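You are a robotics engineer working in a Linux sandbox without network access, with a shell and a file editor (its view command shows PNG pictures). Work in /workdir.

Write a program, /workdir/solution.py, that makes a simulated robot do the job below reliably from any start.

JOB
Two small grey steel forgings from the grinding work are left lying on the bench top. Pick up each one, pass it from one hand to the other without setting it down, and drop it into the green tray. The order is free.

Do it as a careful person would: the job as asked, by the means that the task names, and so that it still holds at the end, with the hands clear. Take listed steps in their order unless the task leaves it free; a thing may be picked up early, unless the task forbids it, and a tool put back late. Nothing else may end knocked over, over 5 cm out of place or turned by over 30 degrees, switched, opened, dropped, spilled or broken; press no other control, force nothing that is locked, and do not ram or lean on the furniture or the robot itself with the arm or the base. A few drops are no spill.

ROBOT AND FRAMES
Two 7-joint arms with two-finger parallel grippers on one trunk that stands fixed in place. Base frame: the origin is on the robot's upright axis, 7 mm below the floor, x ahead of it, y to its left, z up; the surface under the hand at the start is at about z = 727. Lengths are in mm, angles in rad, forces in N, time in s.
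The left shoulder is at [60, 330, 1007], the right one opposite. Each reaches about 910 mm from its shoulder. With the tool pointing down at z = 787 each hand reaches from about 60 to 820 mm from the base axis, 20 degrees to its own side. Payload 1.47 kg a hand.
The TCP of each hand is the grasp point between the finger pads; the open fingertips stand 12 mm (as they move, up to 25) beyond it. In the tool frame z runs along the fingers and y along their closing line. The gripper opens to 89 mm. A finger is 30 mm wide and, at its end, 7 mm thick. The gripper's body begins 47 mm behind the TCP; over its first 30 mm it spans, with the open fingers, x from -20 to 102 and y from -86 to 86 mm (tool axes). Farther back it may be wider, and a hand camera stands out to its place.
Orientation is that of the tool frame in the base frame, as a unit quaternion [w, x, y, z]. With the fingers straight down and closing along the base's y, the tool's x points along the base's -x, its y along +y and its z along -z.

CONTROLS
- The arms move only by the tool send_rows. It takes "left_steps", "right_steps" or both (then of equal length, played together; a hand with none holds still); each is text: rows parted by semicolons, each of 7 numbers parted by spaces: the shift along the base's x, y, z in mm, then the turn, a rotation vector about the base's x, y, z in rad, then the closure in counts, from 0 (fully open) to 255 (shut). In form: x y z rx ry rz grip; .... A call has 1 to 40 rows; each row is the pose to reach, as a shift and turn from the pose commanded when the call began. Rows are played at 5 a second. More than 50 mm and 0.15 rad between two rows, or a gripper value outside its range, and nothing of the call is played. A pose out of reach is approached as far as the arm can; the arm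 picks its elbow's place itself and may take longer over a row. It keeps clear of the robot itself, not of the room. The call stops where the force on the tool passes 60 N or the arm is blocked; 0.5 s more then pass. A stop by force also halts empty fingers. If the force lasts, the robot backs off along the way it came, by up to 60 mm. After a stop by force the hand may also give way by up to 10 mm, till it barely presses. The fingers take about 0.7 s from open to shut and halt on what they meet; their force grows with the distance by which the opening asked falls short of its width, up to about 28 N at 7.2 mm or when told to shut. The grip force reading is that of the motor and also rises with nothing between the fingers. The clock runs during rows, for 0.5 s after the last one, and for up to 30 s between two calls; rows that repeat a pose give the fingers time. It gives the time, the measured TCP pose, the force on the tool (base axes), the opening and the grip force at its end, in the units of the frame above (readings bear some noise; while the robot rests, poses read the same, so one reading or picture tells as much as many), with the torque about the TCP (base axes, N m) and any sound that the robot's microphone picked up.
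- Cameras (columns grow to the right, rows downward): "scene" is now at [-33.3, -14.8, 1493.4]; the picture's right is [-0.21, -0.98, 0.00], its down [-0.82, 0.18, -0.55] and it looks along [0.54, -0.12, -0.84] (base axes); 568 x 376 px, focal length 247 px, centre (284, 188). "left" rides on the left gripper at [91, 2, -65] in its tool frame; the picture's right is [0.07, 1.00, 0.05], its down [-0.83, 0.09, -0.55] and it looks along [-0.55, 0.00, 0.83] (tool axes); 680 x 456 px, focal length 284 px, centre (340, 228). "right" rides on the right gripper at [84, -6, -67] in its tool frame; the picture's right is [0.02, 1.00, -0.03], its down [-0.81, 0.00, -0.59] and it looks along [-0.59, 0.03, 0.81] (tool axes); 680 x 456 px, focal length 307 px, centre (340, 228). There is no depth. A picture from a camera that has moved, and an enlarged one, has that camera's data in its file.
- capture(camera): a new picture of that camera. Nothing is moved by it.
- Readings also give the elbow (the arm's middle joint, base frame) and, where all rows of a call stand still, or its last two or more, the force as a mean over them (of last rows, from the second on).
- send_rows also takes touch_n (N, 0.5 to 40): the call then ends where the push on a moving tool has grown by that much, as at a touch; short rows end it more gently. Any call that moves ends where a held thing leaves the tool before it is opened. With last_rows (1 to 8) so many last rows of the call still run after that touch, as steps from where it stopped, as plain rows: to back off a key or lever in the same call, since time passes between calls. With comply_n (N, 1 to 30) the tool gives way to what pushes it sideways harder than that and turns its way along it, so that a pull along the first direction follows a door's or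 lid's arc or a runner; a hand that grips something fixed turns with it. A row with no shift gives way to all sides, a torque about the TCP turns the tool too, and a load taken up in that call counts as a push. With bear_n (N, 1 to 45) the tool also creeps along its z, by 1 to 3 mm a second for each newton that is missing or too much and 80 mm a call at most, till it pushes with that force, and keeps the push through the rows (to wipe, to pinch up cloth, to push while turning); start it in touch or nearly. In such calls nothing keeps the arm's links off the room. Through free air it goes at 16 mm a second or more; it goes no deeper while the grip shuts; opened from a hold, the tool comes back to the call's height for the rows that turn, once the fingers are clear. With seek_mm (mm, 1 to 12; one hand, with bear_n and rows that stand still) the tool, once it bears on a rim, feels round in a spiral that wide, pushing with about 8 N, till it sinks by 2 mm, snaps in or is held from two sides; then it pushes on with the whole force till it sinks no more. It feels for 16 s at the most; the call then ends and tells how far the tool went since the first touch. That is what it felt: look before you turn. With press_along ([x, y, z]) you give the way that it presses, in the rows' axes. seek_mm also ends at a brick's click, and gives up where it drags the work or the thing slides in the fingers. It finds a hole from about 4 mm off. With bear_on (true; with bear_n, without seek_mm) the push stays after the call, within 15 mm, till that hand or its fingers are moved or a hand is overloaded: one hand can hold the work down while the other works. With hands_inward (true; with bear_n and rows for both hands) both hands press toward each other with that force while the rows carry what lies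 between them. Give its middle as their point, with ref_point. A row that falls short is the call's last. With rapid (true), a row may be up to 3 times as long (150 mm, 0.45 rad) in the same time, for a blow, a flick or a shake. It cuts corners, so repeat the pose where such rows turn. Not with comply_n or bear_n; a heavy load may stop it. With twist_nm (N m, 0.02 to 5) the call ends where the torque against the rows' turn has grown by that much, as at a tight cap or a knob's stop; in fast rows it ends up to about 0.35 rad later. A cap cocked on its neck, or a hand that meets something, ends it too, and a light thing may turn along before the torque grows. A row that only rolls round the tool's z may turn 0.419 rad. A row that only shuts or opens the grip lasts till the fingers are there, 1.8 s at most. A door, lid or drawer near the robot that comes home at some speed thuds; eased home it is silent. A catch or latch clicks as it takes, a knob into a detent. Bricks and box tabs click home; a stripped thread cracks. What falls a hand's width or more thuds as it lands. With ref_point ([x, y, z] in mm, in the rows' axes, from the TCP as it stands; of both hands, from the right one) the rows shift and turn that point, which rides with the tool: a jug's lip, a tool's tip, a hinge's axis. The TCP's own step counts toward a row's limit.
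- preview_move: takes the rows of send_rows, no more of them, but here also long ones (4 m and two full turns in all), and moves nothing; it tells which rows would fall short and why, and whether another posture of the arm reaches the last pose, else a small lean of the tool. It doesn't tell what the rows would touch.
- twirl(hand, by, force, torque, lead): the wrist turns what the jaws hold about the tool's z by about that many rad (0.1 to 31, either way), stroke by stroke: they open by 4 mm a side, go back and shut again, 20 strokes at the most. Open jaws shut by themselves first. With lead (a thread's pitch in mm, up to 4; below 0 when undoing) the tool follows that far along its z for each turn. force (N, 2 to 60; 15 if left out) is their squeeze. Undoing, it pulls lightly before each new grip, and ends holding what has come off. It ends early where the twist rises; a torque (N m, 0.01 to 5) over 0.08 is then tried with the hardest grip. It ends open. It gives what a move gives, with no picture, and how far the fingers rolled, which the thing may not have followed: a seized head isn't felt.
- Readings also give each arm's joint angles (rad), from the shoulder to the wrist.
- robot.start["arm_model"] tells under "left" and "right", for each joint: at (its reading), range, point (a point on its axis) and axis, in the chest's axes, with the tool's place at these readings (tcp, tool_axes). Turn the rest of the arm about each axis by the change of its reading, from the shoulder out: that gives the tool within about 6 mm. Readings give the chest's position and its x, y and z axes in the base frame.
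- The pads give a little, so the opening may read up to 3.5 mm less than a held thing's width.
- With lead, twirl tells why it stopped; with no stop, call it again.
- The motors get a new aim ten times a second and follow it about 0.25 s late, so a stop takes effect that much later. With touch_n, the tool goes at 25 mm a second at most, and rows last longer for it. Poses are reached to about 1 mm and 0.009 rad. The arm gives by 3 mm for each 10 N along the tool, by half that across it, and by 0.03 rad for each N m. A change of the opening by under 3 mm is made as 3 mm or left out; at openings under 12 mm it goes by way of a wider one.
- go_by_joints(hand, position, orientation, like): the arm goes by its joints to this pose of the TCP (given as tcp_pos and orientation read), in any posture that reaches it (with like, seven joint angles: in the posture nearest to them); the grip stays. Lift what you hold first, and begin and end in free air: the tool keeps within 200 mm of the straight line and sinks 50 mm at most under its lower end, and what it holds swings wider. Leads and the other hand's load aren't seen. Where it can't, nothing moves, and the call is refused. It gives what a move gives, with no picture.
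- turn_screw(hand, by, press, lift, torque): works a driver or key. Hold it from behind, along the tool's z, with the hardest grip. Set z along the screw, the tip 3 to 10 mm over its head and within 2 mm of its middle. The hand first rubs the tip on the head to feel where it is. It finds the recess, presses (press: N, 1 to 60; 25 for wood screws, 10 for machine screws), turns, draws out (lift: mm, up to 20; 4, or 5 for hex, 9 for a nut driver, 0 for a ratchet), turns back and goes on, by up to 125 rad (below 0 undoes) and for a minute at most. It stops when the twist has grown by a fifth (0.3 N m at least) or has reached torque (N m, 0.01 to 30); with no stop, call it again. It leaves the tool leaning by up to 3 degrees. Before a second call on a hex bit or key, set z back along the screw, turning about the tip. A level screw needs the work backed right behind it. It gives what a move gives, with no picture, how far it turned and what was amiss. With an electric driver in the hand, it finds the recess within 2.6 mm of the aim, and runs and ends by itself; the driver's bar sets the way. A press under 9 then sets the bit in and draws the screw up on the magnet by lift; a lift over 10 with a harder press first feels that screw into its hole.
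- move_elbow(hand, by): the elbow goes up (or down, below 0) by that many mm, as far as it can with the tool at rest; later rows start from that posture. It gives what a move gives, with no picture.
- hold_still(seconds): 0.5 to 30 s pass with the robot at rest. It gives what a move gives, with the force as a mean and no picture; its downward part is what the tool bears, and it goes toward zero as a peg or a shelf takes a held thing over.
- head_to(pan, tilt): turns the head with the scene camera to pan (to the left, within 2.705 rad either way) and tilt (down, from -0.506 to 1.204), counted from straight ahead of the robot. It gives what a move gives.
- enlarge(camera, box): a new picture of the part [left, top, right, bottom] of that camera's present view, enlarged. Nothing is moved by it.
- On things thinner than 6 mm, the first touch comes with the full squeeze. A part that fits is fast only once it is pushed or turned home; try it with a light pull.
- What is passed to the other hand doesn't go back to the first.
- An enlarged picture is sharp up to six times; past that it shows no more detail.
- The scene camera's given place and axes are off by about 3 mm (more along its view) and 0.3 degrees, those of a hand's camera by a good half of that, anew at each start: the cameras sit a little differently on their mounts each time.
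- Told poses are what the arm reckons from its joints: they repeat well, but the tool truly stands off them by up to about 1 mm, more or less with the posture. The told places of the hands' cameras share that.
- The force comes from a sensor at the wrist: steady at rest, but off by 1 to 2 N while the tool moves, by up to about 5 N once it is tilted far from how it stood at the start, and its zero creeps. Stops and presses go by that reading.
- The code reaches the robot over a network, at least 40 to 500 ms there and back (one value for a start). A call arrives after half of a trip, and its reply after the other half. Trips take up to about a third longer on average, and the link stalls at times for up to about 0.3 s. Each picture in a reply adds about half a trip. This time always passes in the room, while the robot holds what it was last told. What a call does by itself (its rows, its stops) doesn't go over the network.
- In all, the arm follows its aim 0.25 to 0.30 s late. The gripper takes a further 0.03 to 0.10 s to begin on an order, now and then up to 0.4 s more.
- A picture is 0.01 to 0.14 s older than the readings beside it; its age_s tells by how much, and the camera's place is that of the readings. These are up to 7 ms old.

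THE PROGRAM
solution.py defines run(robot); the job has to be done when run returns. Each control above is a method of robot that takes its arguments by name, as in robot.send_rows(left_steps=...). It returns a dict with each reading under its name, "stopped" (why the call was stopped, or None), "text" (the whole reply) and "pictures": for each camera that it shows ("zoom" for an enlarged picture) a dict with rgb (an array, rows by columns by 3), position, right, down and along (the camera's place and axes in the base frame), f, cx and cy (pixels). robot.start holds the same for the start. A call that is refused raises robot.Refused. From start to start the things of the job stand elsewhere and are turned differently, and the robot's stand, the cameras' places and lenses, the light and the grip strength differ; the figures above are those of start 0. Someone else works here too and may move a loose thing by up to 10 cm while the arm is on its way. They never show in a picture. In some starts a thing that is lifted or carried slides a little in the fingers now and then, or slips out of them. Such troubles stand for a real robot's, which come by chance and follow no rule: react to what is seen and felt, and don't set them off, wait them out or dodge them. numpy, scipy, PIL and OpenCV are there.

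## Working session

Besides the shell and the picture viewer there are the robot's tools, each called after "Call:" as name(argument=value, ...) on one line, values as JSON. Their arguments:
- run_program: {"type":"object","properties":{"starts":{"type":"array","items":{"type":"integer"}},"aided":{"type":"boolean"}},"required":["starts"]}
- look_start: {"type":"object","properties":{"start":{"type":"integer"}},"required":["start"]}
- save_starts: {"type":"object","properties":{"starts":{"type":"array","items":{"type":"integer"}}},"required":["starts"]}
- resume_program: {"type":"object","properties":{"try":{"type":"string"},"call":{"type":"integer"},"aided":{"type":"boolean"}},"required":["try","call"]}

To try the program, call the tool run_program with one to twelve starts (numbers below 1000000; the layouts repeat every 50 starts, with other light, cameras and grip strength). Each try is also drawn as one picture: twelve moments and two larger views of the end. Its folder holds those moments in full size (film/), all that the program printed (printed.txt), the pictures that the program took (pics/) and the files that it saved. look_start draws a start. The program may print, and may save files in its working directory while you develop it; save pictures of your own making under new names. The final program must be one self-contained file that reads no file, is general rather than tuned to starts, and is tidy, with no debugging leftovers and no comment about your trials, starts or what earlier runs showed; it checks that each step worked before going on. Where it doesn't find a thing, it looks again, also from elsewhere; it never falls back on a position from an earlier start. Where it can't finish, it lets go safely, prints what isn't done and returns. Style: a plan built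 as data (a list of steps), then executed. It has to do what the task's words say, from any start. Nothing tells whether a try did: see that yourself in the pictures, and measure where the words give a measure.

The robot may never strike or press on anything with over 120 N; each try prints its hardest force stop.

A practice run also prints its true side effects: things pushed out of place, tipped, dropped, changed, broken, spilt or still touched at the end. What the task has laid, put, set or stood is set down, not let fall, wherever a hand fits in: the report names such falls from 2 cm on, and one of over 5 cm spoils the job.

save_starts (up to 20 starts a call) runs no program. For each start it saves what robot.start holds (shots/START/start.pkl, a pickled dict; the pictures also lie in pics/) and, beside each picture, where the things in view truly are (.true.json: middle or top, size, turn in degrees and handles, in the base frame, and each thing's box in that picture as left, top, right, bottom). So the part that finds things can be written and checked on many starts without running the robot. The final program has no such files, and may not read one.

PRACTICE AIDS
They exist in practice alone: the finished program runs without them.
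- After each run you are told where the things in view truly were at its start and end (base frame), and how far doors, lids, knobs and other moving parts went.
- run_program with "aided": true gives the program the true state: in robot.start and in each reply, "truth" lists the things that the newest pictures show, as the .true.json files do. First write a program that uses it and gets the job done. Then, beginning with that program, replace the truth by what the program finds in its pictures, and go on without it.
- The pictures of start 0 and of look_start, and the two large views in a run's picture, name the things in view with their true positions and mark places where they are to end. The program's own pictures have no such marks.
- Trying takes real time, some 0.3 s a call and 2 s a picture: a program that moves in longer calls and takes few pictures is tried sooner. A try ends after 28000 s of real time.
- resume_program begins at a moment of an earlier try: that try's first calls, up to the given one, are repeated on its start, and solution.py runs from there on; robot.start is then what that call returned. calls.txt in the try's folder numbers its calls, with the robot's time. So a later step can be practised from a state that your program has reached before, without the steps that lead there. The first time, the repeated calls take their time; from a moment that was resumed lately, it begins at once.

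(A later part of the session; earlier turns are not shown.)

```bash
cd /workdir && cat -n dev/main.py | sed -n 1,400p
```

```text
     1	"""Pick up two steel forgings, pass each to the other hand, and drop it into the green tray.
     2	
     3	The forgings are found by comparing pictures with a drawing of their shape, the tray by its colour
     4	and size. One hand takes a forging by its boss, at a corner of the fingers, so that one of its arms
     5	stands out; the hands meet in a V, and the other takes that arm. PLAN, at the end, lists the steps.
     6	Lengths are in mm, angles in rad, forces in N.
     7	"""
     8	from collections import namedtuple
     9	from itertools import product
    10	
    11	import cv2
    12	import numpy as np
    13	from scipy import ndimage
    14	from scipy.spatial import ConvexHull
    15	from scipy.spatial.transform import Rotation
    16	
    17	
    18	class Setback(Exception):
    19	    """A step did not work."""
    20	
    21	
    22	class NotFound(Setback):
    23	    """A thing was looked for everywhere in vain."""
    24	
    25	
    26	# ---------------------------------------------------------------------------- geometry
    27	
    28	X, Y, UP = np.eye(3)
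    29	SIGNS = (-1, 1)
    30	
    31	
    32	class Pose(namedtuple("Pose", "p R")):
    33	    """A frame: its origin p and its axes, the columns of R."""
    34	
    35	    def at(self, points):
    36	        return np.asarray(points, float) @ self.R.T + self.p
    37	
    38	    def local(self, points):
    39	        return (points - self.p) @ self.R
    40	
    41	    def shifted(self, by):
    42	        return Pose(self.p + by, self.R)
    43	
    44	    def slid(self, by):
    45	        """Shifted along its own axes."""
    46	        return Pose(self.at(by), self.R)
    47	
    48	
    49	def turn(x=0.0, y=0.0, z=0.0):
    50	    return Rotation.from_rotvec([x, y, z]).as_matrix()
    51	
    52	
    53	def unit(v):
    54	    return v / np.linalg.norm(v, axis=-1, keepdims=True)
    55	
    56	
    57	def apart(a, b):
    58	    """The distance as seen from above."""
    59	    return np.linalg.norm((a - b)[..., :2], axis=-1)
    60	
    61	
    62	def count_near(places, place):
    63	    return sum(apart(place, other) < 22 for other in places)
    64	
    65	
    66	def bearing(v):
    67	    return np.arctan2(v[1], v[0])
    68	
    69	
    70	def on_level(eye, points, z):
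    71	    """Where the lines of sight through these points meet the level z."""
    72	    return eye + (points - eye) * (z - eye[2]) / (points - eye)[..., 2:]
    73	
    74	
    75	def grid(middle, half, cell):
    76	    steps = cell * np.arange(-round(half / cell), round(half / cell) + 1)
    77	    return middle + steps[None, :, None] * X + steps[:, None, None] * Y
    78	
    79	
    80	# ---------------------------------------------------------------------------- the things
    81	
    82	def forging_solids():
    83	    """The planes round the convex pieces of a forging's body and of its flash.
    84	
    85	    In its frame, x runs along its two arms and y along the boss between them.
    86	    """
    87	    angles = np.linspace(0, 2 * np.pi, 20, endpoint=False)
    88	    ring = np.column_stack([np.sin(angles), np.cos(angles)])
    89	
    90	    def arm(end, radius, root, half_width, layers):
    91	        return [(x, y, sign * z) for longer, wider, z in layers for sign in SIGNS
    92	                for x, y in [*(end + ring[::2] * (radius + longer, radius + wider)),
    93	                             *(root + np.outer(SIGNS, (0, half_width + wider)))]]
    94	
    95	    thick = ((-21.0, -4.0), 5.5, (-4.0, -2.0), 4.4)
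    96	    thin = ((19.8, 4.0), 6.7, (4.0, 2.3), 4.8)
    97	    boss = [(r * x, sign * y, r * z) for x, z in ring for r, y in ((7.6, 12), (6.6, 13)) for sign in SIGNS]
    98	    seam = [np.multiply(signs, corner) for signs in product(SIGNS, repeat=3)
    99	            for corner in ((9.2, 11.5, 0.5), (6.5, 14.1, 0.5))]
   100	    body = [boss, arm(*thick, [(0, 0, 4.3), (-1.2, -1.2, 5.5)]), arm(*thin, [(0, 0, 2.6), (-1.2, -1.2, 3.8)])]
   101	    flash = [seam, arm(*thick, [(0.2, 1.4, 0.5)]), arm(*thin, [(0.8, 1.4, 0.5)])]
   102	    return [[np.unique(np.float32(ConvexHull(piece).equations.round(4)), axis=0) for piece in pieces]
   103	            for pieces in (body, flash)]
   104	
   105	
   106	BODY, FLASH = forging_solids()
   107	
   108	# The ways a forging can lie, on either face or on either end of its boss: its axes, the height of
   109	# its middle, and the level width of its boss, across its arms.
   110	Lie = namedtuple("Lie", "R height width")
   111	LIES = [Lie(turn(y=0.12), 7.5, 26.0), Lie(turn(y=0.12) @ turn(x=np.pi), 7.5, 26.0),
   112	        Lie(turn(x=np.pi / 2), 13.0, 15.0), Lie(turn(x=-np.pi / 2), 13.0, 15.0)]
   113	HANDLE = np.array([19.0, 3.5, 0.0])  # the middle of one of its arms
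   114	
   115	TRAY_SIZE = np.array([190.0, 125.0, 28.0])
   116	TRAY_SPOTS = [(-40.0, 0.0, 3.0), (40.0, 0.0, 3.0)]  # on its floor
   117	
   118	
   119	# ---------------------------------------------------------------------------- vision
   120	
   121	Find = namedtuple("Find", "score pose lie")
   122	LIKELY, SURE = 0.42, 0.46  # scores
   123	ALL_ROUND = np.linspace(0, 2 * np.pi, 21, endpoint=False)
   124	
   125	
   126	class View:
   127	    """A picture with its camera."""
   128	
   129	    def __init__(self, picture):
   130	        self.logs = np.log(np.float32(picture["rgb"]) + 10)
   131	        self.light = np.percentile(self.logs, 70)  # about the shade of the bench top
   132	        self.size = np.array(self.logs.shape[1::-1])
   133	        self.eye = np.array(picture["position"], float)
   134	        self.axes = np.array([picture["right"], picture["down"], picture["along"]], float)
   135	        self.f = picture["f"]
   136	        self.centre = np.array([picture["cx"], picture["cy"]]) - 0.5
   137	
   138	    def project(self, points):
   139	        local = (points - self.eye) @ self.axes.T
   140	        return self.centre + self.f * local[..., :2] / np.maximum(local[..., 2:], 1.0)
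   141	
   142	    def plan(self, middle, half, cell):
   143	        """The level of middle as if seen from above: log colours, places, and which of them show."""
   144	        places = grid(middle, half, cell)
   145	        pixels = np.float32(self.project(places))
   146	        shown = ((pixels > 1) & (pixels < self.size - 2)).all(2)
   147	        smooth = blur(self.logs, 0.35 * cell * self.f / np.linalg.norm(middle - self.eye))
   148	        return cv2.remap(smooth, pixels, None, cv2.INTER_LINEAR, borderMode=cv2.BORDER_REPLICATE), places, shown
   149	
   150	
   151	def blur(image, sigma):
   152	    return cv2.GaussianBlur(np.float32(image), (0, 0), sigma)
   153	
   154	
   155	def detail(shades, cell, distance):
   156	    """A plan view without its grain and its broad shading; from afar, coarser features are kept."""
   157	    return blur(shades, 0.9 / cell) - blur(shades, np.interp(distance, (200, 1000), (4.5, 7)) / cell)
   158	
   159	
   160	def cast(solids, origins, rays):
   161	    """How far rays go till they enter one of the convex solids, and its normal there."""
   162	    origins, rays = np.float32(origins), np.float32(rays)
   163	    depth = np.full((origins + rays).shape[:-1], np.inf)
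   164	    normals = np.zeros((*depth.shape, 3))
   165	    for planes in solids:
   166	        rate = rays @ planes[:, :3].T
   167	        rate[rate == 0] = 1e-6
   168	        reach = -(origins @ planes[:, :3].T + planes[:, 3]) / rate
   169	        entries = np.where(rate < 0, reach, -np.inf)
   170	        entry = entries.max(-1)
   171	        hit = entry < np.minimum(depth, np.where(rate < 0, np.inf, reach).min(-1))
   172	        depth[hit], normals[hit] = entry[hit], planes[entries[hit].argmax(-1), :3]
   173	    return depth, normals
   174	
   175	
   176	def draw_forging(pose, lie, eye, cell, ground):
   177	    """A plan view of a forging as seen from eye, on a ground of that shade, and the cells that count."""
   178	    places = grid(pose.p, 36, cell)
   179	    rays = unit(places - eye)
   180	    body, normals = cast(BODY, pose.local(eye), rays @ pose.R)
   181	    flash, _ = cast(FLASH, pose.local(eye), rays @ pose.R)
   182	    overhead, _ = cast(BODY + FLASH, pose.local(on_level(eye, places, pose.p[2] - lie.height)), UP @ pose.R)
   183	    normals = normals @ pose.R.T
   184	    mirrored = rays - 2 * (normals * rays).sum(2, keepdims=True) * normals
   185	    steel = 0.44 * mirrored[..., 2] - 0.26  # bright where it mirrors the ceiling
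   186	    shadow = ground - 0.84 * blur(overhead < np.inf, 4 / cell)
   187	    shades = np.select([body < flash, flash < np.inf], [steel, -0.6], shadow)
   188	    near = ndimage.distance_transform_edt(np.minimum(body, flash) == np.inf) * cell < 6
   189	    return detail(shades, cell, np.linalg.norm(pose.p - eye)), near
   190	
   191	
   192	def correlate(picture, drawing, mask):
   193	    """The correlation of a drawing with the picture round each cell; faint patterns count less."""
   194	    def mean(image, weights):
   195	        return cv2.filter2D(image, -1, np.float32(weights / mask.sum()))
   196	
   197	    drawing = mask * (drawing - drawing[mask].mean()) / drawing[mask].std()
   198	    return mean(picture, drawing) / np.sqrt(mean(picture**2, mask) - mean(picture, mask) ** 2 + 0.04**2)
   199	
   200	
   201	def match_forging(view, place, radius, lies, yaws, cell, count=1):
   202	    """The best matches for a forging that lies within a radius of place, on its level."""
   203	    ring = np.uint8(np.abs(apart(grid(place, 10, cell), place) - 8.5) < 1.5)
   204	    top, chosen, tried = -1.0, 0, []
   205	    for lie in lies:
   206	        middle = place + lie.height * UP
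   207	        logs, places, shown = view.plan(middle, radius + 40, cell)
   208	        picture = detail(logs.mean(2), cell, np.linalg.norm(middle - view.eye)) * shown
   209	        ground = np.clip(np.median(logs) - view.light, -1, 0)
   210	        for yaw in yaws:
   211	            R = turn(z=yaw) @ lie.R
   212	            scores = correlate(picture, *draw_forging(Pose(middle, R), lie, view.eye, cell, ground))
   213	            scores -= 0.5 * cv2.dilate(scores, ring)  # a straight edge matches as well a little way off
   214	            top, chosen = np.maximum(top, scores), np.where(scores > top, len(tried), chosen)
   215	            tried.append((places, R, lie))
   216	    top[apart(places, place) > radius] = -1
   217	    finds = []
   218	    for _ in range(count):
   219	        peak = np.unravel_index(top.argmax(), top.shape)
   220	        places, R, lie = tried[chosen[peak]]
   221	        finds.append(Find(top[peak], Pose(places[peak], R), lie))
   222	        top[apart(places, places[peak]) < 28] = -1
   223	    return finds
   224	
   225	
   226	def refine(view, find):
   227	    """The best match close to a rough one, on any face and either way round."""
   228	    def closer(find, radius, lies, turns, cell):
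   229	        foot = find.pose.p - find.lie.height * UP
   230	        return match_forging(view, foot, radius, lies, bearing(find.pose.R[:, 0]) + turns, cell)[0]
   231	
   232	    turns = np.linspace(-0.3, 0.3, 7)
   233	    find = closer(find, 18, LIES, ALL_ROUND, 1.3)
   234	    find = closer(find, 8, LIES, np.r_[turns, turns + np.pi], 1.3)
   235	    return closer(find, 4, [find.lie], turns / 3, 0.9)
   236	
   237	
   238	def spot_forgings(view, place, radius):
   239	    """The things within a radius of place that are likely to be forgings, best first."""
   240	    rough = match_forging(view, place, radius, LIES, ALL_ROUND, 1.3, count=6)
   241	    finds = []
   242	    for find in sorted((refine(view, find) for find in rough), key=lambda find: -find.score):
   243	        if find.score >= LIKELY and all(apart(find.pose.p, other.pose.p) > 20 for other in finds):
   244	            finds.append(find)
   245	    return finds
   246	
   247	
   248	def triangulate(eyes, points):
   249	    """Where two lines of sight meet, and by how much they miss each other."""
   250	    rays = unit(np.subtract(points, eyes))
   251	    lengths = np.linalg.lstsq(rays.T * (1, -1), eyes[1] - eyes[0], rcond=None)[0]
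   252	    ends = eyes + rays * lengths[:, None]
   253	    return ends.mean(0), np.linalg.norm(ends[0] - ends[1])
   254	
   255	
   256	def freest_way(view, find):
   257	    """The level direction that leads away from whatever lies close to a forging."""
   258	    logs, places, _ = view.plan(find.pose.p, 36, 1.5)
   259	    _, itself = draw_forging(find.pose, find.lie, view.eye, 1.5, 0.0)
   260	    unlike_ground = np.abs(logs - np.median(logs[~itself], axis=0)).sum(2) * ~itself
   261	    return unit(np.tensordot(unlike_ground, find.pose.p - places))
   262	
   263	
   264	def tint(logs):
   265	    """How much greener than red, and than blue, colours are."""
   266	    return logs[..., 1:2] - logs[..., ::2]
   267	
   268	
   269	def bench_tint(view, place):
   270	    """The tint that a camera gives to the grey bench top."""
   271	    logs, _, shown = view.plan(place, 300, 5)
   272	    return np.median(tint(logs)[shown], axis=0)
   273	
   274	
   275	def bare_room(view, neutral, place):
   276	    """Places on the bench, and how far it is bare round each."""
   277	    cell = 4
   278	    logs, places, shown = view.plan(place, 300, cell)
   279	    shades = logs.mean(2)
   280	    grey = (np.abs(tint(logs) - neutral).max(2) < 0.1) & (np.abs(shades - np.median(shades)) < 0.3)
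   281	    even = np.abs(shades - ndimage.median_filter(shades, 15)) < 0.08
   282	    return places, ndimage.distance_transform_edt(ndimage.median_filter(shown & grey & even, 3)) * cell
   283	
   284	
   285	def spot_tray(view, neutral, place, half):
   286	    """The pose of the green tray that stands around place, or None. It may be partly hidden."""
   287	    cell = 2.5
   288	    rim = place + TRAY_SIZE[2] * UP
   289	    logs, places, shown = view.plan(rim, half, cell)
   290	    greenness, shades = (tint(logs) - neutral).min(2), logs.mean(2)
   291	    green = ndimage.binary_fill_holes(shown & (greenness > 0.06))
   292	    other = shown & ~green & (greenness < 0.03) & (shades > np.median(shades) - 0.5)
   293	    votes = np.float32(green) - other
   294	    corners = TRAY_SIZE * list(product((-0.5, 0.5), (-0.5, 0.5), (0, 1)))
   295	    best, tray = 0.3, None
   296	    for yaw in np.linspace(0, np.pi, 60, endpoint=False):
   297	        outline = (on_level(view.eye, Pose(place, turn(z=yaw)).at(corners), rim[2]) - rim)[:, :2] / cell
   298	        shape = cv2.fillConvexPoly(np.zeros((121, 121)), cv2.convexHull(np.int32(outline + 60.5)), 1)
   299	        scores = blur(cv2.filter2D(votes, -1, shape / shape.sum(), borderType=cv2.BORDER_CONSTANT), 2)
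   300	        peak = np.unravel_index(scores.argmax(), scores.shape)
   301	        if scores[peak] > best:
   302	            best, tray = scores[peak], Pose(places[peak] - rim + place, turn(z=yaw))
   303	    return tray
   304	
   305	
   306	# ---------------------------------------------------------------------------- the robot
   307	
   308	SIDE = {"left": 1, "right": -1}
   309	OTHER = {"left": "right", "right": "left"}
   310	SHOULDER = {hand: np.array([60.0, 330.0 * side, 1007.0]) for hand, side in SIDE.items()}
   311	ELBOW_UP = [-0.25, -0.35, 0.0, 2.5, 0.0, 0.67, 0.0]
   312	CAMERA_PLACE, CAMERA_AIM = np.array([88.0, 0.0, -67.0]), np.array([-0.565, 0.0, 0.825])  # about, in the tool
   313	OPEN, SHUT = 88.7, 0.0
   314	THINNEST = 4.0  # shut fingers that read less are empty
   315	
   316	
   317	def tool_axes(heading=0.0, tilt=0.0):
   318	    """Fingers down and camera toward the heading, then the fingertips swung that way by tilt."""
   319	    return turn(z=heading) @ turn(y=-tilt) @ turn(x=np.pi)
   320	
   321	
   322	def fingertip(opening):
   323	    """How far the fingertips stand beyond the TCP; they swing on an arc."""
   324	    return np.sqrt(55.0**2 - (opening / 2 - 8.9) ** 2) - 30.0
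   325	
   326	
   327	def nearer_hand(place):
   328	    return "left" if place[1] > 0 else "right"
   329	
   330	
   331	def in_reach(hand, pose):
   332	    """Whether the wrist, 247 behind the TCP and 76 off the tool's axis, is within the arm's length."""
   333	    shoulder = pose.local(SHOULDER[hand])
   334	    return np.hypot(np.hypot(*shoulder[:2]) - 76, shoulder[2] + 247) < 635
   335	
   336	
   337	# The two sides of the V in which the hands meet; their closing lines cross.
   338	GIVING = {hand: tool_axes(side * np.pi / 2, -np.pi / 4) for hand, side in SIDE.items()}
   339	TAKING = {hand: turn(x=-side * np.pi / 4) @ tool_axes() for hand, side in SIDE.items()}
   340	PARKED = {hand: Pose(np.array([430.0, 430.0 * side, 960.0]), tool_axes(0.25 * side, 0.3))
   341	          for hand, side in SIDE.items()}
   342	
   343	
   344	class Rig:
   345	    """The robot's controls in terms of poses and openings."""
   346	
   347	    def __init__(self, robot):
   348	        self.robot = robot
   349	        self.readings = robot.start
   350	        self.aim = {hand: self.pose(hand) for hand in SIDE}
   351	        self.opening = {hand: OPEN for hand in SIDE}
   352	
   353	    def pose(self, hand):
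   354	        return Pose(np.array(self.readings[f"{hand}_tcp_pos"], float),
   355	                    Rotation.from_quat(np.roll(self.readings[f"{hand}_orientation"], -1)).as_matrix())
   356	
   357	    def width(self, hand):
   358	        return self.readings[f"{hand}_gripper_width"]
   359	
   360	    def holds(self, hand):
   361	        return self.opening[hand] == SHUT and self.width(hand) > THINNEST
   362	
   363	    def rows(self, hand, goals, step=40.0):
   364	        """The rows that lead through the goals on straight lines."""
   365	        start = last = self.aim[hand]
   366	        closure = round(255 * (1 - self.opening[hand] / OPEN))
   367	        rows = []
   368	        for goal in goals:
   369	            shift, swing = goal.p - last.p, Rotation.from_matrix(goal.R @ last.R.T).as_rotvec()
   370	            count = int(max(np.linalg.norm(shift) / step, np.linalg.norm(swing) / 0.125)) + 1
   371	            for share in np.arange(1, count + 1) / count:
   372	                turned = Rotation.from_matrix(turn(*share * swing) @ last.R @ start.R.T).as_rotvec()
   373	                row = [*(last.p + share * shift - start.p), *turned]
   374	                rows.append(" ".join(f"{value:.4f}" for value in row) + f" {closure}")
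   375	            last = goal
   376	        return {f"{hand}_steps": "; ".join(rows)}
   377	
   378	    def can_move(self, hand, *goals):
   379	        return "fall short" not in self.robot.preview_move(**self.rows(hand, goals))["text"]
   380	
   381	    def send(self, hand, goals, step, slack, **options):
   382	        """Moves through the goals, and tells why if the hand did not get there."""
   383	        self.readings = self.robot.send_rows(**self.rows(hand, goals, step), **options)
   384	        short = np.linalg.norm(self.pose(hand).p - goals[-1].p) > slack
   385	        trouble = self.readings["stopped"] or ("it fell short" if short else None)
   386	        self.aim[hand] = goals[-1]
   387	        if trouble:  # either hand may have given way
   388	            self.aim = {hand: self.pose(hand) for hand in SIDE}
   389	        return trouble
   390	
   391	    def move(self, hand, *goals, opening=None, step=40.0, slack=5.0):
   392	        if opening is not None:
   393	            self.opening[hand] = opening
   394	        trouble = self.send(hand, goals, step, slack)
   395	        if trouble:
   396	            raise Setback(f"the {hand} hand stopped: {trouble}")
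   397	
   398	    def set_fingers(self, hand, opening):
   399	        self.move(hand, self.aim[hand], opening=opening, slack=np.inf)
   400	
```

```bash
cd /workdir && cat -n dev/main.py | sed -n 400,800p; cat dev/debug.py
```

```text
   400	
   401	    def press(self, hand, by, force=4.0):
   402	        """Shifts slowly till it meets that force, and tells whether it did."""
   403	        start = self.aim[hand]
   404	        met = self.send(hand, [start.shifted(by)], max(3.0, np.linalg.norm(by) / 39), np.inf, touch_n=force)
   405	        self.aim[hand] = start.shifted((self.aim[hand].p - start.p) @ unit(by) * unit(by))
   406	        return bool(met)
   407	
   408	    def drag(self, hand, by):
   409	        """Shifts while it bears down lightly."""
   410	        self.send(hand, [self.aim[hand].shifted(by)], 2.5, np.inf, bear_n=5.0, press_along=[0, 0, -1])
   411	        self.aim[hand] = self.pose(hand)
   412	
   413	    def rise(self, hand, z):
   414	        """Goes straight up, if the hand is lower than z."""
   415	        if self.aim[hand].p[2] < z:
   416	            self.move(hand, self.aim[hand].shifted((z - self.aim[hand].p[2]) * UP), slack=25.0)
   417	
   418	    def is_parked(self, hand):
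   419	        return np.linalg.norm(self.aim[hand].p - PARKED[hand].p) < 5
   420	
   421	    def park(self, hand):
   422	        """Takes a hand that is in free air out of the way, and out of the scene camera's view."""
   423	        if not self.is_parked(hand):
   424	            self.readings = self.robot.go_by_joints(
   425	                hand=hand, position=PARKED[hand].p.tolist(), like=ELBOW_UP,
   426	                orientation=np.roll(Rotation.from_matrix(PARKED[hand].R).as_quat(), 1).tolist())
   427	            self.aim[hand] = self.pose(hand)
   428	            if not self.is_parked(hand):
   429	                raise Setback(f"the {hand} hand did not get out of the way")
   430	            self.aim[hand] = PARKED[hand]
   431	
   432	    def view(self, camera):
   433	        return View(self.robot.capture(camera=camera)["pictures"][camera])
   434	
   435	    def zoom(self, scene, place):
   436	        """The scene camera's view of the bench round a place, enlarged."""
   437	        half = 0.16 * scene.f * scene.size / scene.size[1]
   438	        middle = np.clip(scene.project(place), half, scene.size - half)
   439	        box = [int(value) for value in (*(middle - half), *(middle + half))]
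   440	        return View(self.robot.enlarge(camera="scene", box=box)["pictures"]["zoom"])
   441	
   442	
   443	# ---------------------------------------------------------------------------- the job
   444	
   445	ROUGH_BENCH_Z = 727.0  # as the job tells it; serves only till the bench has been touched
   446	CLEAR = 130.0  # at this height over the bench a hand passes over everything on it
   447	BENCH_MIDDLE = (560, 0)
   448	HEAD_AIMS = [(0.0, 0.9), (-0.4, 1.0), (0.4, 1.0)]
   449	ZOOM_PLACES = [(x, y) for y, x in product((60, -200, 320), (760, 460))]
   450	SWEEP_PLACES = [(x, y) for y, x in product((90, -90, 270, -270), (800, 650, 500, 350))]
   451	SEAT, BITE = -9.0, -18.0  # along the giving tool's x: the boss, and the tips of the taking fingers
   452	
   453	Grasp = namedtuple("Grasp", "cost hand pose handle")
   454	UNTOUCHED, LIFTED, PASSED = range(3)  # how far the present forging has come
   455	
   456	
   457	class Job:
   458	    """The steps of the plan, and what is known between them."""
   459	
   460	    def __init__(self, robot):
   461	        self.robot = robot
   462	        self.rig = Rig(robot)
   463	        self.bench_z = ROUGH_BENCH_Z
   464	        self.touches = []  # heights of what the forgings lay on
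   465	        self.neutral = {camera: bench_tint(View(picture), self.on_bench(BENCH_MIDDLE))
   466	                        for camera, picture in robot.start["pictures"].items()}
   467	        self.scene = self.tray = self.meeting = None
   468	        self.delivered = []  # where the forgings lie that were passed and dropped into the tray
   469	        self.waiting = []  # where forgings were seen that have not been lifted yet
   470	        self.failures = []  # where one could not be picked up
   471	        self.forging = self.grasp = None
   472	        self.stage = UNTOUCHED
   473	
   474	    def on_bench(self, place):
   475	        return np.array([place[0], place[1], self.bench_z])
   476	
   477	    def in_tray(self, point, margin):
   478	        return (np.abs(self.tray.local(point)[:2]) < TRAY_SIZE[:2] / 2 + margin).all()
   479	
   480	    def park(self, hand):
   481	        self.rig.rise(hand, self.bench_z + CLEAR)
   482	        self.rig.park(hand)
   483	
   484	    def look_down(self, hand, place, aside=0.0, distance=190.0):
   485	        """A picture from a hand's camera, from over a place or as near to that as the arm gets."""
   486	        self.park(OTHER[hand])
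   487	        tilt = np.interp(apart(place, SHOULDER[hand]), (500, 850), (0.2, 0.6))  # keeps the wrist bent
   488	        pose = Pose(self.on_bench(place), tool_axes(bearing(place - SHOULDER[hand]), tilt))
   489	        pose = pose.slid(aside * Y - CAMERA_PLACE - distance * CAMERA_AIM)
   490	        while not in_reach(hand, pose):
   491	            pose = pose.shifted(10 * unit(SHOULDER[hand] - pose.p))
   492	        self.rig.move(hand, pose, opening=OPEN, slack=100.0)
   493	        return self.rig.view(hand)
   494	
   495	    # -- freeing the hands
   496	
   497	    def set_down(self, hand):
   498	        rig = self.rig
   499	        place = self.on_bench(self.forging.pose.p if self.meeting is None else self.meeting)
   500	        rig.rise(hand, self.bench_z + 100)
   501	        rig.move(hand, Pose(place + 100 * UP, tool_axes() if hand == self.grasp.hand else rig.aim[hand].R), slack=50.0)
   502	        rig.press(hand, -100 * UP)
   503	        rig.set_fingers(hand, rig.width(hand) + 12)
   504	
   505	    def clear_hands(self):
   506	        """Parts the hands, sets down what one of them still holds, and parks both."""
   507	        rig = self.rig
   508	        if np.linalg.norm(rig.aim["left"].p - rig.aim["right"].p) < 100:
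   509	            free = OTHER[self.grasp.hand] if rig.holds(self.grasp.hand) else self.grasp.hand
   510	            rig.set_fingers(free, 70)
   511	            rig.move(free, rig.aim[free].slid([0, 0, -70]), slack=25.0)
   512	        for hand in sorted(SIDE, key=rig.holds):
   513	            if rig.holds(hand):
   514	                self.set_down(hand)
   515	            self.park(hand)
   516	
   517	    # -- finding things
   518	
   519	    def find_tray(self):
   520	        for pan, tilt in HEAD_AIMS:
   521	            self.robot.head_to(pan=pan, tilt=tilt)
   522	            self.scene = self.rig.view("scene")
   523	            self.tray = spot_tray(self.scene, self.neutral["scene"], self.on_bench(BENCH_MIDDLE), 520)
   524	            if self.tray:
   525	                return
   526	        raise Setback("the green tray is not to be seen")
   527	
   528	    def places_to_look(self):
   529	        """Where the scene camera sees a forging, then where one may have fallen, then all over the bench."""
   530	        for place in map(self.on_bench, ZOOM_PLACES):
   531	            self.clear_hands()
   532	            finds = spot_forgings(self.rig.zoom(self.scene, place), place, 260)
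   533	            seen = [self.on_bench(find.pose.p) for find in finds if self.is_wanted(find.pose.p)]
   534	            if self.stage == UNTOUCHED:
   535	                self.waiting += seen
   536	            yield from seen
   537	        if self.stage != UNTOUCHED and self.meeting is not None:
   538	            yield self.meeting
   539	        yield from map(self.on_bench, SWEEP_PLACES)
   540	
   541	    def is_wanted(self, place):
   542	        """A forging that was lost comes first. One in the tray stays, unless it fell in before it was passed."""
   543	        near = min(apart(place, shoulder) for shoulder in SHOULDER.values()) < 930
   544	        waits = self.stage != UNTOUCHED and count_near(self.waiting, place)
   545	        stays = self.in_tray(place, margin=5) and (self.stage != LIFTED or count_near(self.delivered, place))
   546	        return near and not waits and not stays and count_near(self.failures, place) < 3
   547	
   548	    def inspect(self, place):
   549	        """The forging nearest to a place, located from two sides by a hand's camera, or None."""
   550	        hand = nearer_hand(place)
   551	        eyes, points = [], []
   552	        for aside in (-50, 50, -50, 50):
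   553	            view = self.look_down(hand, place, aside)
   554	            finds = [find for find in spot_forgings(view, place, 180) if self.is_wanted(find.pose.p)]
   555	            if not finds:
   556	                return None
   557	            find = min(finds, key=lambda find: apart(find.pose.p, place))
   558	            eyes.append(view.eye)
   559	            points.append(find.pose.p)
   560	            if len(eyes) > 1 and apart(*eyes[-2:]) > 60 and apart(find.pose.p, place) < 25:
   561	                middle, miss = triangulate(eyes[-2:], points[-2:])
   562	                if find.score >= SURE and miss < 3 and -25 < middle[2] - self.bench_z < 60:
   563	                    return find._replace(pose=Pose(middle, find.pose.R))
   564	            place = self.on_bench(find.pose.p)
   565	        return None
   566	
   567	    def find_forging(self):
   568	        for place in self.places_to_look():
   569	            self.forging = self.inspect(place)
   570	            if self.forging:
   571	                return
   572	        self.stage = UNTOUCHED
   573	        raise NotFound("no forging that can be taken is to be seen on the bench")
   574	
   575	    # -- picking up
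   576	
   577	    def draw_clear(self):
   578	        """If it could not be picked up where it lies, the fingertips slide the forging away from its neighbours."""
   579	        rig, middle = self.rig, self.forging.pose.p
   580	        if not count_near(self.failures, middle):
   581	            return
   582	        hand = nearer_hand(middle)
   583	        way = freest_way(self.look_down(hand, middle), self.forging)
   584	        outward = bearing(middle - SHOULDER[hand])
   585	        lean = np.interp(apart(middle, SHOULDER[hand]), (620, 860), (0.0, 0.7))
   586	        R = turn(z=outward) @ turn(y=-lean) @ tool_axes(np.arctan(np.tan(bearing(way) - outward)))
   587	        on_top = Pose(middle + self.forging.lie.height * UP + 7 * way, R).slid([0, 0, -fingertip(SHUT)])
   588	        rig.move(hand, on_top.shifted(70 * UP), on_top.shifted(25 * UP), opening=SHUT)
   589	        if not rig.press(hand, -38 * UP):
   590	            raise Setback("the fingertips missed the forging")
   591	        rig.drag(hand, 30 * way)
   592	        self.find_forging()
   593	
   594	    def grasps(self):
   595	        """The ways to take the forging by its boss, each with the least tilt of the tool that reaches it."""
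   596	        _, part, lie = self.forging
   597	        for hand, sign in product(SIDE, SIGNS):
   598	            for tilt in np.arange(0.1, 0.96, 0.025):
   599	                # The fingers' lower corner, at x = -15, stays 1 above what the forging lies on.
   600	                depth = (lie.height - 1 - (SEAT + 15) * np.sin(tilt)) / np.cos(tilt)
   601	                R = tool_axes(bearing(sign * part.R[:, 0]), tilt)
   602	                pose = Pose(part.p, R).slid([-SEAT, 0, depth - fingertip(lie.width)])
   603	                outward = unit(R[:2, 0]) @ unit((part.p - SHOULDER[hand])[:2])
   604	                if in_reach(hand, pose) and outward > -0.2:
   605	                    changes_hand = self.stage != UNTOUCHED and hand != self.grasp.hand
   606	                    cost = tilt + apart(part.p, SHOULDER[hand]) / 5000 - 0.1 * outward + 2 * changes_hand
   607	                    lever = part.R @ HANDLE @ R
   608	                    yield Grasp(cost, hand, pose, -np.sign(lever[0]) * lever * (1, 0, 1))
   609	                    break
   610	
   611	    def fail_here(self, why):
   612	        self.failures.append(self.forging.pose.p)
   613	        raise Setback(why)
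   614	
   615	    def reach_for_forging(self):
   616	        for grasp in sorted(self.grasps(), key=lambda grasp: grasp.cost):
   617	            over = grasp.pose.shifted(80 * UP)
   618	            self.park(OTHER[grasp.hand])
   619	            if self.rig.can_move(grasp.hand, over, grasp.pose):
   620	                break
   621	        else:
   622	            self.fail_here("the forging is out of reach")
   623	        self.grasp = grasp
   624	        self.rig.move(grasp.hand, over, grasp.pose.shifted(40 * UP), opening=self.forging.lie.width + 15)
   625	        now = refine(self.rig.view(grasp.hand), self.forging)
   626	        if now.score < LIKELY or apart(now.pose.p, self.forging.pose.p) > 9:
   627	            self.fail_here("the forging does not show between the fingers")
   628	
   629	    def pick_up(self):
   630	        rig, (_, hand, pose, _), (_, part, lie) = self.rig, self.grasp, self.forging
   631	        if not rig.press(hand, pose.p - 14 * UP - rig.aim[hand].p):
   632	            self.fail_here("the fingers found nothing under the forging")
   633	        floor = rig.pose(hand).at([-15, 0, fingertip(rig.opening[hand])])[2]
   634	        higher = floor - (part.p[2] - lie.height)
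   635	        if higher > 8:
   636	            self.fail_here("something is in the fingers' way")
   637	        self.touches.append(floor)
   638	        self.bench_z = min(self.touches)
   639	        rig.move(hand, pose.shifted(higher * UP))
   640	        rig.set_fingers(hand, SHUT)
   641	        if abs(rig.width(hand) - lie.width) > 3.5:
   642	            rig.set_fingers(hand, lie.width + 15)
   643	            self.fail_here("the fingers did not close squarely on the forging")
   644	        self.stage = LIFTED
   645	        self.waiting = [place for place in self.waiting if apart(place, part.p) > 30]
   646	        self.carry(hand, pose.shifted(70 * UP))
   647	
   648	    def check_hold(self, hand):
   649	        if not self.rig.holds(hand):
   650	            raise Setback(f"the forging is not in the {hand} hand")
   651	
   652	    def carry(self, hand, *goals):
   653	        self.rig.move(hand, *goals)
   654	        self.check_hold(hand)
   655	
   656	    # -- passing
   657	
   658	    def hold_out(self):
   659	        """Carries the forging over a bare place that both hands reach, away from the tray."""
   660	        _, giver, pose, _ = self.grasp
   661	        places, room = bare_room(self.scene, self.neutral["scene"], self.on_bench(BENCH_MIDDLE))
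   662	        to_tray = apart(places, self.tray.p)
   663	        merit = np.minimum(room, 90) + 0.5 * np.minimum(to_tray, 200) - 0.1 * (apart(places, pose.p) + to_tray)
   664	        between = apart(places, self.on_bench(BENCH_MIDDLE)) < 150
   665	        self.meeting = places[between][merit[between].argmax()]
   666	        offered = Pose(self.meeting + 110 * UP, GIVING[giver]).slid(-pose.local(self.forging.pose.p))
   667	        self.carry(giver, Pose(offered.p, tool_axes(0, 0.35)), offered)
   668	
   669	    def take_over(self):
   670	        """The other hand shuts on the handle, at right angles to the first."""
   671	        rig, (_, giver, pose, handle) = self.rig, self.grasp
   672	        taker, offered = OTHER[giver], rig.aim[giver]
   673	        level = np.array([BITE - fingertip(12), 0, pose.local(self.forging.pose.p)[2]])  # in the giving tool
   674	        slanted = Pose(offered.at(level + handle * UP), TAKING[taker])
   675	        rig.move(taker, slanted.slid([0, 0, -60]), opening=50)
   676	        self.check_hold(giver)
   677	        rig.move(taker, slanted, step=15)
   678	        rig.set_fingers(taker, SHUT)
   679	        if rig.holds(taker) and handle[2] < -4:
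   680	            # A handle that slants wedges the fingers: swing it into line with them and take it anew.
   681	            # The arms give, so the stroke has to go well past that line.
   682	            rig.press(taker, offered.R @ ([-np.linalg.norm(handle), 0, 20] - handle), force=16.0)
   683	            if rig.holds(giver):
   684	                rig.move(taker, Pose(rig.aim[giver].at(level), TAKING[taker]), step=8, slack=np.inf)
   685	                rig.set_fingers(taker, 26)
   686	                rig.set_fingers(taker, SHUT)
   687	        self.check_hold(taker)
   688	
   689	    def let_go(self):
   690	        rig, giver = self.rig, self.grasp.hand
   691	        rig.set_fingers(giver, self.forging.lie.width + 25)
   692	        self.stage = PASSED
   693	        rig.move(giver, rig.aim[giver].slid([30, 0, -70]), slack=25.0)
   694	        self.check_hold(OTHER[giver])
   695	        self.park(giver)
   696	
   697	    # -- dropping
   698	
   699	    def release_pose(self, hand):
   700	        """The forging slants, so that it lands flat, its lower end just over the tray's emptier half."""
   701	        def merit(spot):
   702	            return min((apart(spot, other) for other in self.delivered), default=-apart(spot, self.meeting))
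   703	
   704	        for spot in sorted(self.tray.at(TRAY_SPOTS), key=merit, reverse=True):
   705	            # The wrist swings forward to stay clear of the trunk, or back to reach far.
   706	            easiest = np.interp(apart(spot, SHOULDER[hand]), (200, 400, 700, 850), (0.8, 0, 0, -0.6))
   707	            for swing in easiest + np.array([0, 0.4, -0.4]):
   708	                pose = Pose(spot + 40 * UP, turn(z=-SIDE[hand] * swing) @ TAKING[hand]).slid([0, 0, -17])
   709	                if self.rig.can_move(hand, pose.shifted(70 * UP), pose):
   710	                    return pose
   711	        raise Setback("the tray is out of reach")
   712	
   713	    def carry_to_tray(self):
   714	        hand = OTHER[self.grasp.hand]
   715	        self.tray = Pose(self.on_bench(self.tray.p), self.tray.R)
   716	        for _ in range(4):
   717	            self.carry(hand, self.release_pose(hand).shifted(70 * UP))
   718	            tray = spot_tray(self.rig.view(hand), self.neutral[hand], self.tray.p, 240)
   719	            if tray:
   720	                self.tray = tray
   721	                if apart(self.release_pose(hand).p, self.rig.aim[hand].p) < 25:
   722	                    return
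   723	            else:
   724	                self.find_tray()
   725	        raise Setback("the tray is not under the hand")
   726	
   727	    def drop(self):
   728	        rig, hand = self.rig, OTHER[self.grasp.hand]
   729	        self.carry(hand, self.release_pose(hand).shifted(30 * UP))
   730	        rig.press(hand, -30 * UP, force=3.0)
   731	        rig.set_fingers(hand, 32)
   732	        rig.move(hand, rig.aim[hand].slid([0, 0, -30]))
   733	        rig.rise(hand, self.bench_z + CLEAR)
   734	
   735	    def check_tray(self):
   736	        """Counts a forging that has been passed as delivered, if it shows in the tray."""
   737	        for aside in (0, -60, 60):
   738	            if self.stage != PASSED:
   739	                return
   740	            hand = OTHER[self.grasp.hand]
   741	            view = self.look_down(hand, self.tray.p, aside, distance=240)
   742	            self.tray = spot_tray(view, self.neutral[hand], self.tray.p, 240) or self.tray
   743	            inside = [find.pose.p for find in spot_forgings(view, self.tray.p, 105)
   744	                      if find.score >= SURE and self.in_tray(find.pose.p, margin=-5)]
   745	            if len(inside) > len(self.delivered):
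   746	                self.delivered = inside[:len(self.delivered) + 1]
   747	                self.stage = UNTOUCHED
   748	
   749	
   750	# ---------------------------------------------------------------------------- the plan
   751	
   752	# The first steps also take stock after a setback, when the list is gone through anew.
   753	ONE_FORGING = [Job.clear_hands, Job.find_tray, Job.check_tray,
   754	               Job.find_forging, Job.draw_clear, Job.reach_for_forging, Job.pick_up,
   755	               Job.hold_out, Job.take_over, Job.let_go,
   756	               Job.carry_to_tray, Job.drop, Job.check_tray]
   757	
   758	PLAN = [("pass one forging and drop it into the green tray", ONE_FORGING, lambda job: len(job.delivered) >= 1),
   759	        ("pass the other and drop it into the green tray", ONE_FORGING, lambda job: len(job.delivered) >= 2),
   760	        ("take the hands clear", [Job.clear_hands], lambda job: all(map(job.rig.is_parked, SIDE)))]
   761	ATTEMPTS = 7
   762	
   763	
   764	def run(robot):
   765	    job = Job(robot)
   766	    for goal, steps, reached in PLAN:
   767	        for _ in range(ATTEMPTS):
   768	            try:
   769	                for step in steps:
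   770	                    if not reached(job):
   771	                        step(job)
   772	            except (Setback, robot.Refused) as setback:
   773	                print(f"Setback: {setback}")
   774	                if isinstance(setback, NotFound):
   775	                    break
   776	        print(f"{'Done' if reached(job) else 'Not done, as far as can be seen'}: {goal}")


# ======================= development logging
import builtins, time as _time, traceback
np.set_printoptions(precision=1, suppress=True, linewidth=220)
_log = open('log.txt', 'w')
def _p(*a): builtins.print(*a, file=_log, flush=True)
def print(*a):
    builtins.print(*[str(x)[:160] for x in a]); _p('PRINT', *a)
class _Spy:
    def __init__(s, r): s._r = r; s.start = r.start; s.Refused = r.Refused; s.n = 0; s.last = r.start; s.truth = r.start.get('truth', [])
    def __getattr__(s, name):
        f = getattr(s._r, name)
        def g(**kw):
            r = f(**kw); s.n += 1
            if s.n > 330: raise RuntimeError("too long")
            if 'left_tcp_pos' in r and name != 'preview_move':
                s.last = r
                h = kw.get('hand') or ('left' if 'left_steps' in kw else 'right')
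                _p('  #%d' % s.n, r['time'], name, h, np.array(r[h + '_tcp_pos']), 'w', r['left_gripper_width'], r['right_gripper_width'], 'F', r[h + '_force'], (r['stopped'] or '')[:150],
                   [(k, r[k]) for k in r if k not in s.start and 'allow' not in k and 'mean' not in k] or '')
            else: _p('  #%d' % s.n, name, kw.get('camera', ''), r['text'][:150] if name == 'preview_move' else '')
            if r.get('truth'):
                s.truth = r['truth']; out = []
                for t in s.truth:
                    if 'forging' in t['name']:
                        for h in ('left', 'right'):
                            l = Pose(np.array(s.last[h + '_tcp_pos']), Rotation.from_quat(np.roll(s.last[h + '_orientation'], -1)).as_matrix()).local(np.array(t['centre']))
                            if np.linalg.norm(l) < 50: out.append('in %s %s' % (h, l))
                T = sorted((t['name'][:5], list(t['centre']), t.get('yaw'), t.get('tilt')) for t in s.truth if 'forging' in t['name'] or 'green tray' in t['name'])
                new = [t for t in T if t not in s.__dict__.setdefault('seen', [])]; s.seen += new
                if out or new: _p('        T', *out, *new)
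            return r
        return g
def _wrap(name):
    f = globals()[name]
    def g(*a, **k):
        t = _time.process_time(); r = f(*a, **k)
        def d(x):
            if isinstance(x, Find): return '%.2f%s %s %d' % (x.score, 'FfSs'[[l is x.lie for l in LIES].index(True)], x.pose.p, np.degrees(bearing(x.pose.R[:, 0])))
            if isinstance(x, Pose): return '%s %d' % (x.p, np.degrees(bearing(x.R[:, 0])))
            if isinstance(x, list): return '; '.join(map(d, x))
            return str(x)
        if name == 'refine': _ref.append('%.2f' % r.score)
        if name != 'refine' or traceback.extract_stack()[-2].name == 'reach_for_forging':
            _p('     ', name, '%.1fs' % (_time.process_time() - t), d(r), ' '.join(_ref) if name == 'spot_forgings' else ''); _ref.clear()
        return r
    globals()[name] = g
_ref = []
for _n in ('freest_way', 'spot_forgings', 'spot_tray', 'triangulate', 'refine'): _wrap(_n)
HOOKS = {}
def _step(f):
    def g(job):
        _p(f.__name__)
        if f.__name__ in HOOKS: HOOKS[f.__name__](job)
        r = f(job)
        if f.__name__ == 'reach_for_forging': _p('      grasp', job.grasp.hand, job.forging.lie.width, 'tilt %.2f' % np.arccos(-job.grasp.pose.R[2, 2]), 'seat', job.grasp.pose.local(job.forging.pose.p), 'handle', job.grasp.handle)
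        if f.__name__ == 'pick_up': _p('      floor %.1f stereo %.1f' % (job.touches[-1], job.forging.pose.p[2] - job.forging.lie.height))
        if f.__name__ == 'hold_out': _p('      meeting', job.meeting)
        return r
    g.__name__ = f.__name__
    return g
ONE_FORGING[:] = [_step(f) for f in ONE_FORGING]
Job.set_down = (lambda f: lambda job, hand: (_p("set_down"), f(job, hand)))(Job.set_down)
_run = run
def run(robot):
    _run(_Spy(robot))
```

```bash
cd /workdir && cat dev/main.py dev/debug.py > solution.py && python -c "import ast;ast.parse(open('solution.py').read())" && cat dev/brief.py
```

```text
import sys,re,numpy as np
for d in sys.argv[1:]:
    out=[]; step=''
    for l in open(d+'/log.txt'):
        l=l.rstrip()
        if l and not l.startswith(' ') and not l.startswith('PRINT'):
            step=l
            if l=='find_forging': out.append('\n   ')
        if l.startswith('PRINT') and 'PRINT Done' not in l: out.append('\n   !! '+step+' '+l[6:170])
        m=re.match(r' +(spot_forgings|refine) \S+ (.*)',l)
        if m: out.append(('T' if step=='check_tray' else 'r' if m[1]=='refine' else '')+'('+' '.join(x[1:] for x in re.findall(r'0\.\d\d[FfSs]',m[2]))+')')
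        m=re.match(r' +grasp (\w)\w+ (\S+) tilt (\S+)',l)
        if m: out.append('%s%d t%s'%(m[1].upper(),float(m[2]),m[3]))
        m=re.match(r' +floor (\S+) stereo (\S+)',l)
        if m: out.append('dz%.1f'%(float(m[1])-float(m[2])))
        m=re.match(r'  #\d+ \S+ send_rows (\w+) .* w (\S+) (\S+) F (\[.*?\])',l)
        if m:
            if step=='take_over':
                w=float(m[2 if m[1]=='left' else 3]); F=np.linalg.norm(eval(m[4]))
                if w<20 or F>3: out.append('w%.1f/%dN'%(w,F))
        m=re.findall(r'in (\w)\w+ \[(.*?)\]',l)
        if m and step in('hold_out','carry_to_tray') and not out[-1].startswith(step[0]+'['): out.append(step[0]+'['+' '.join('%.0f'%float(x) for x in m[0][1].split())+']')
    print(d.split('/')[-1],*out)
```

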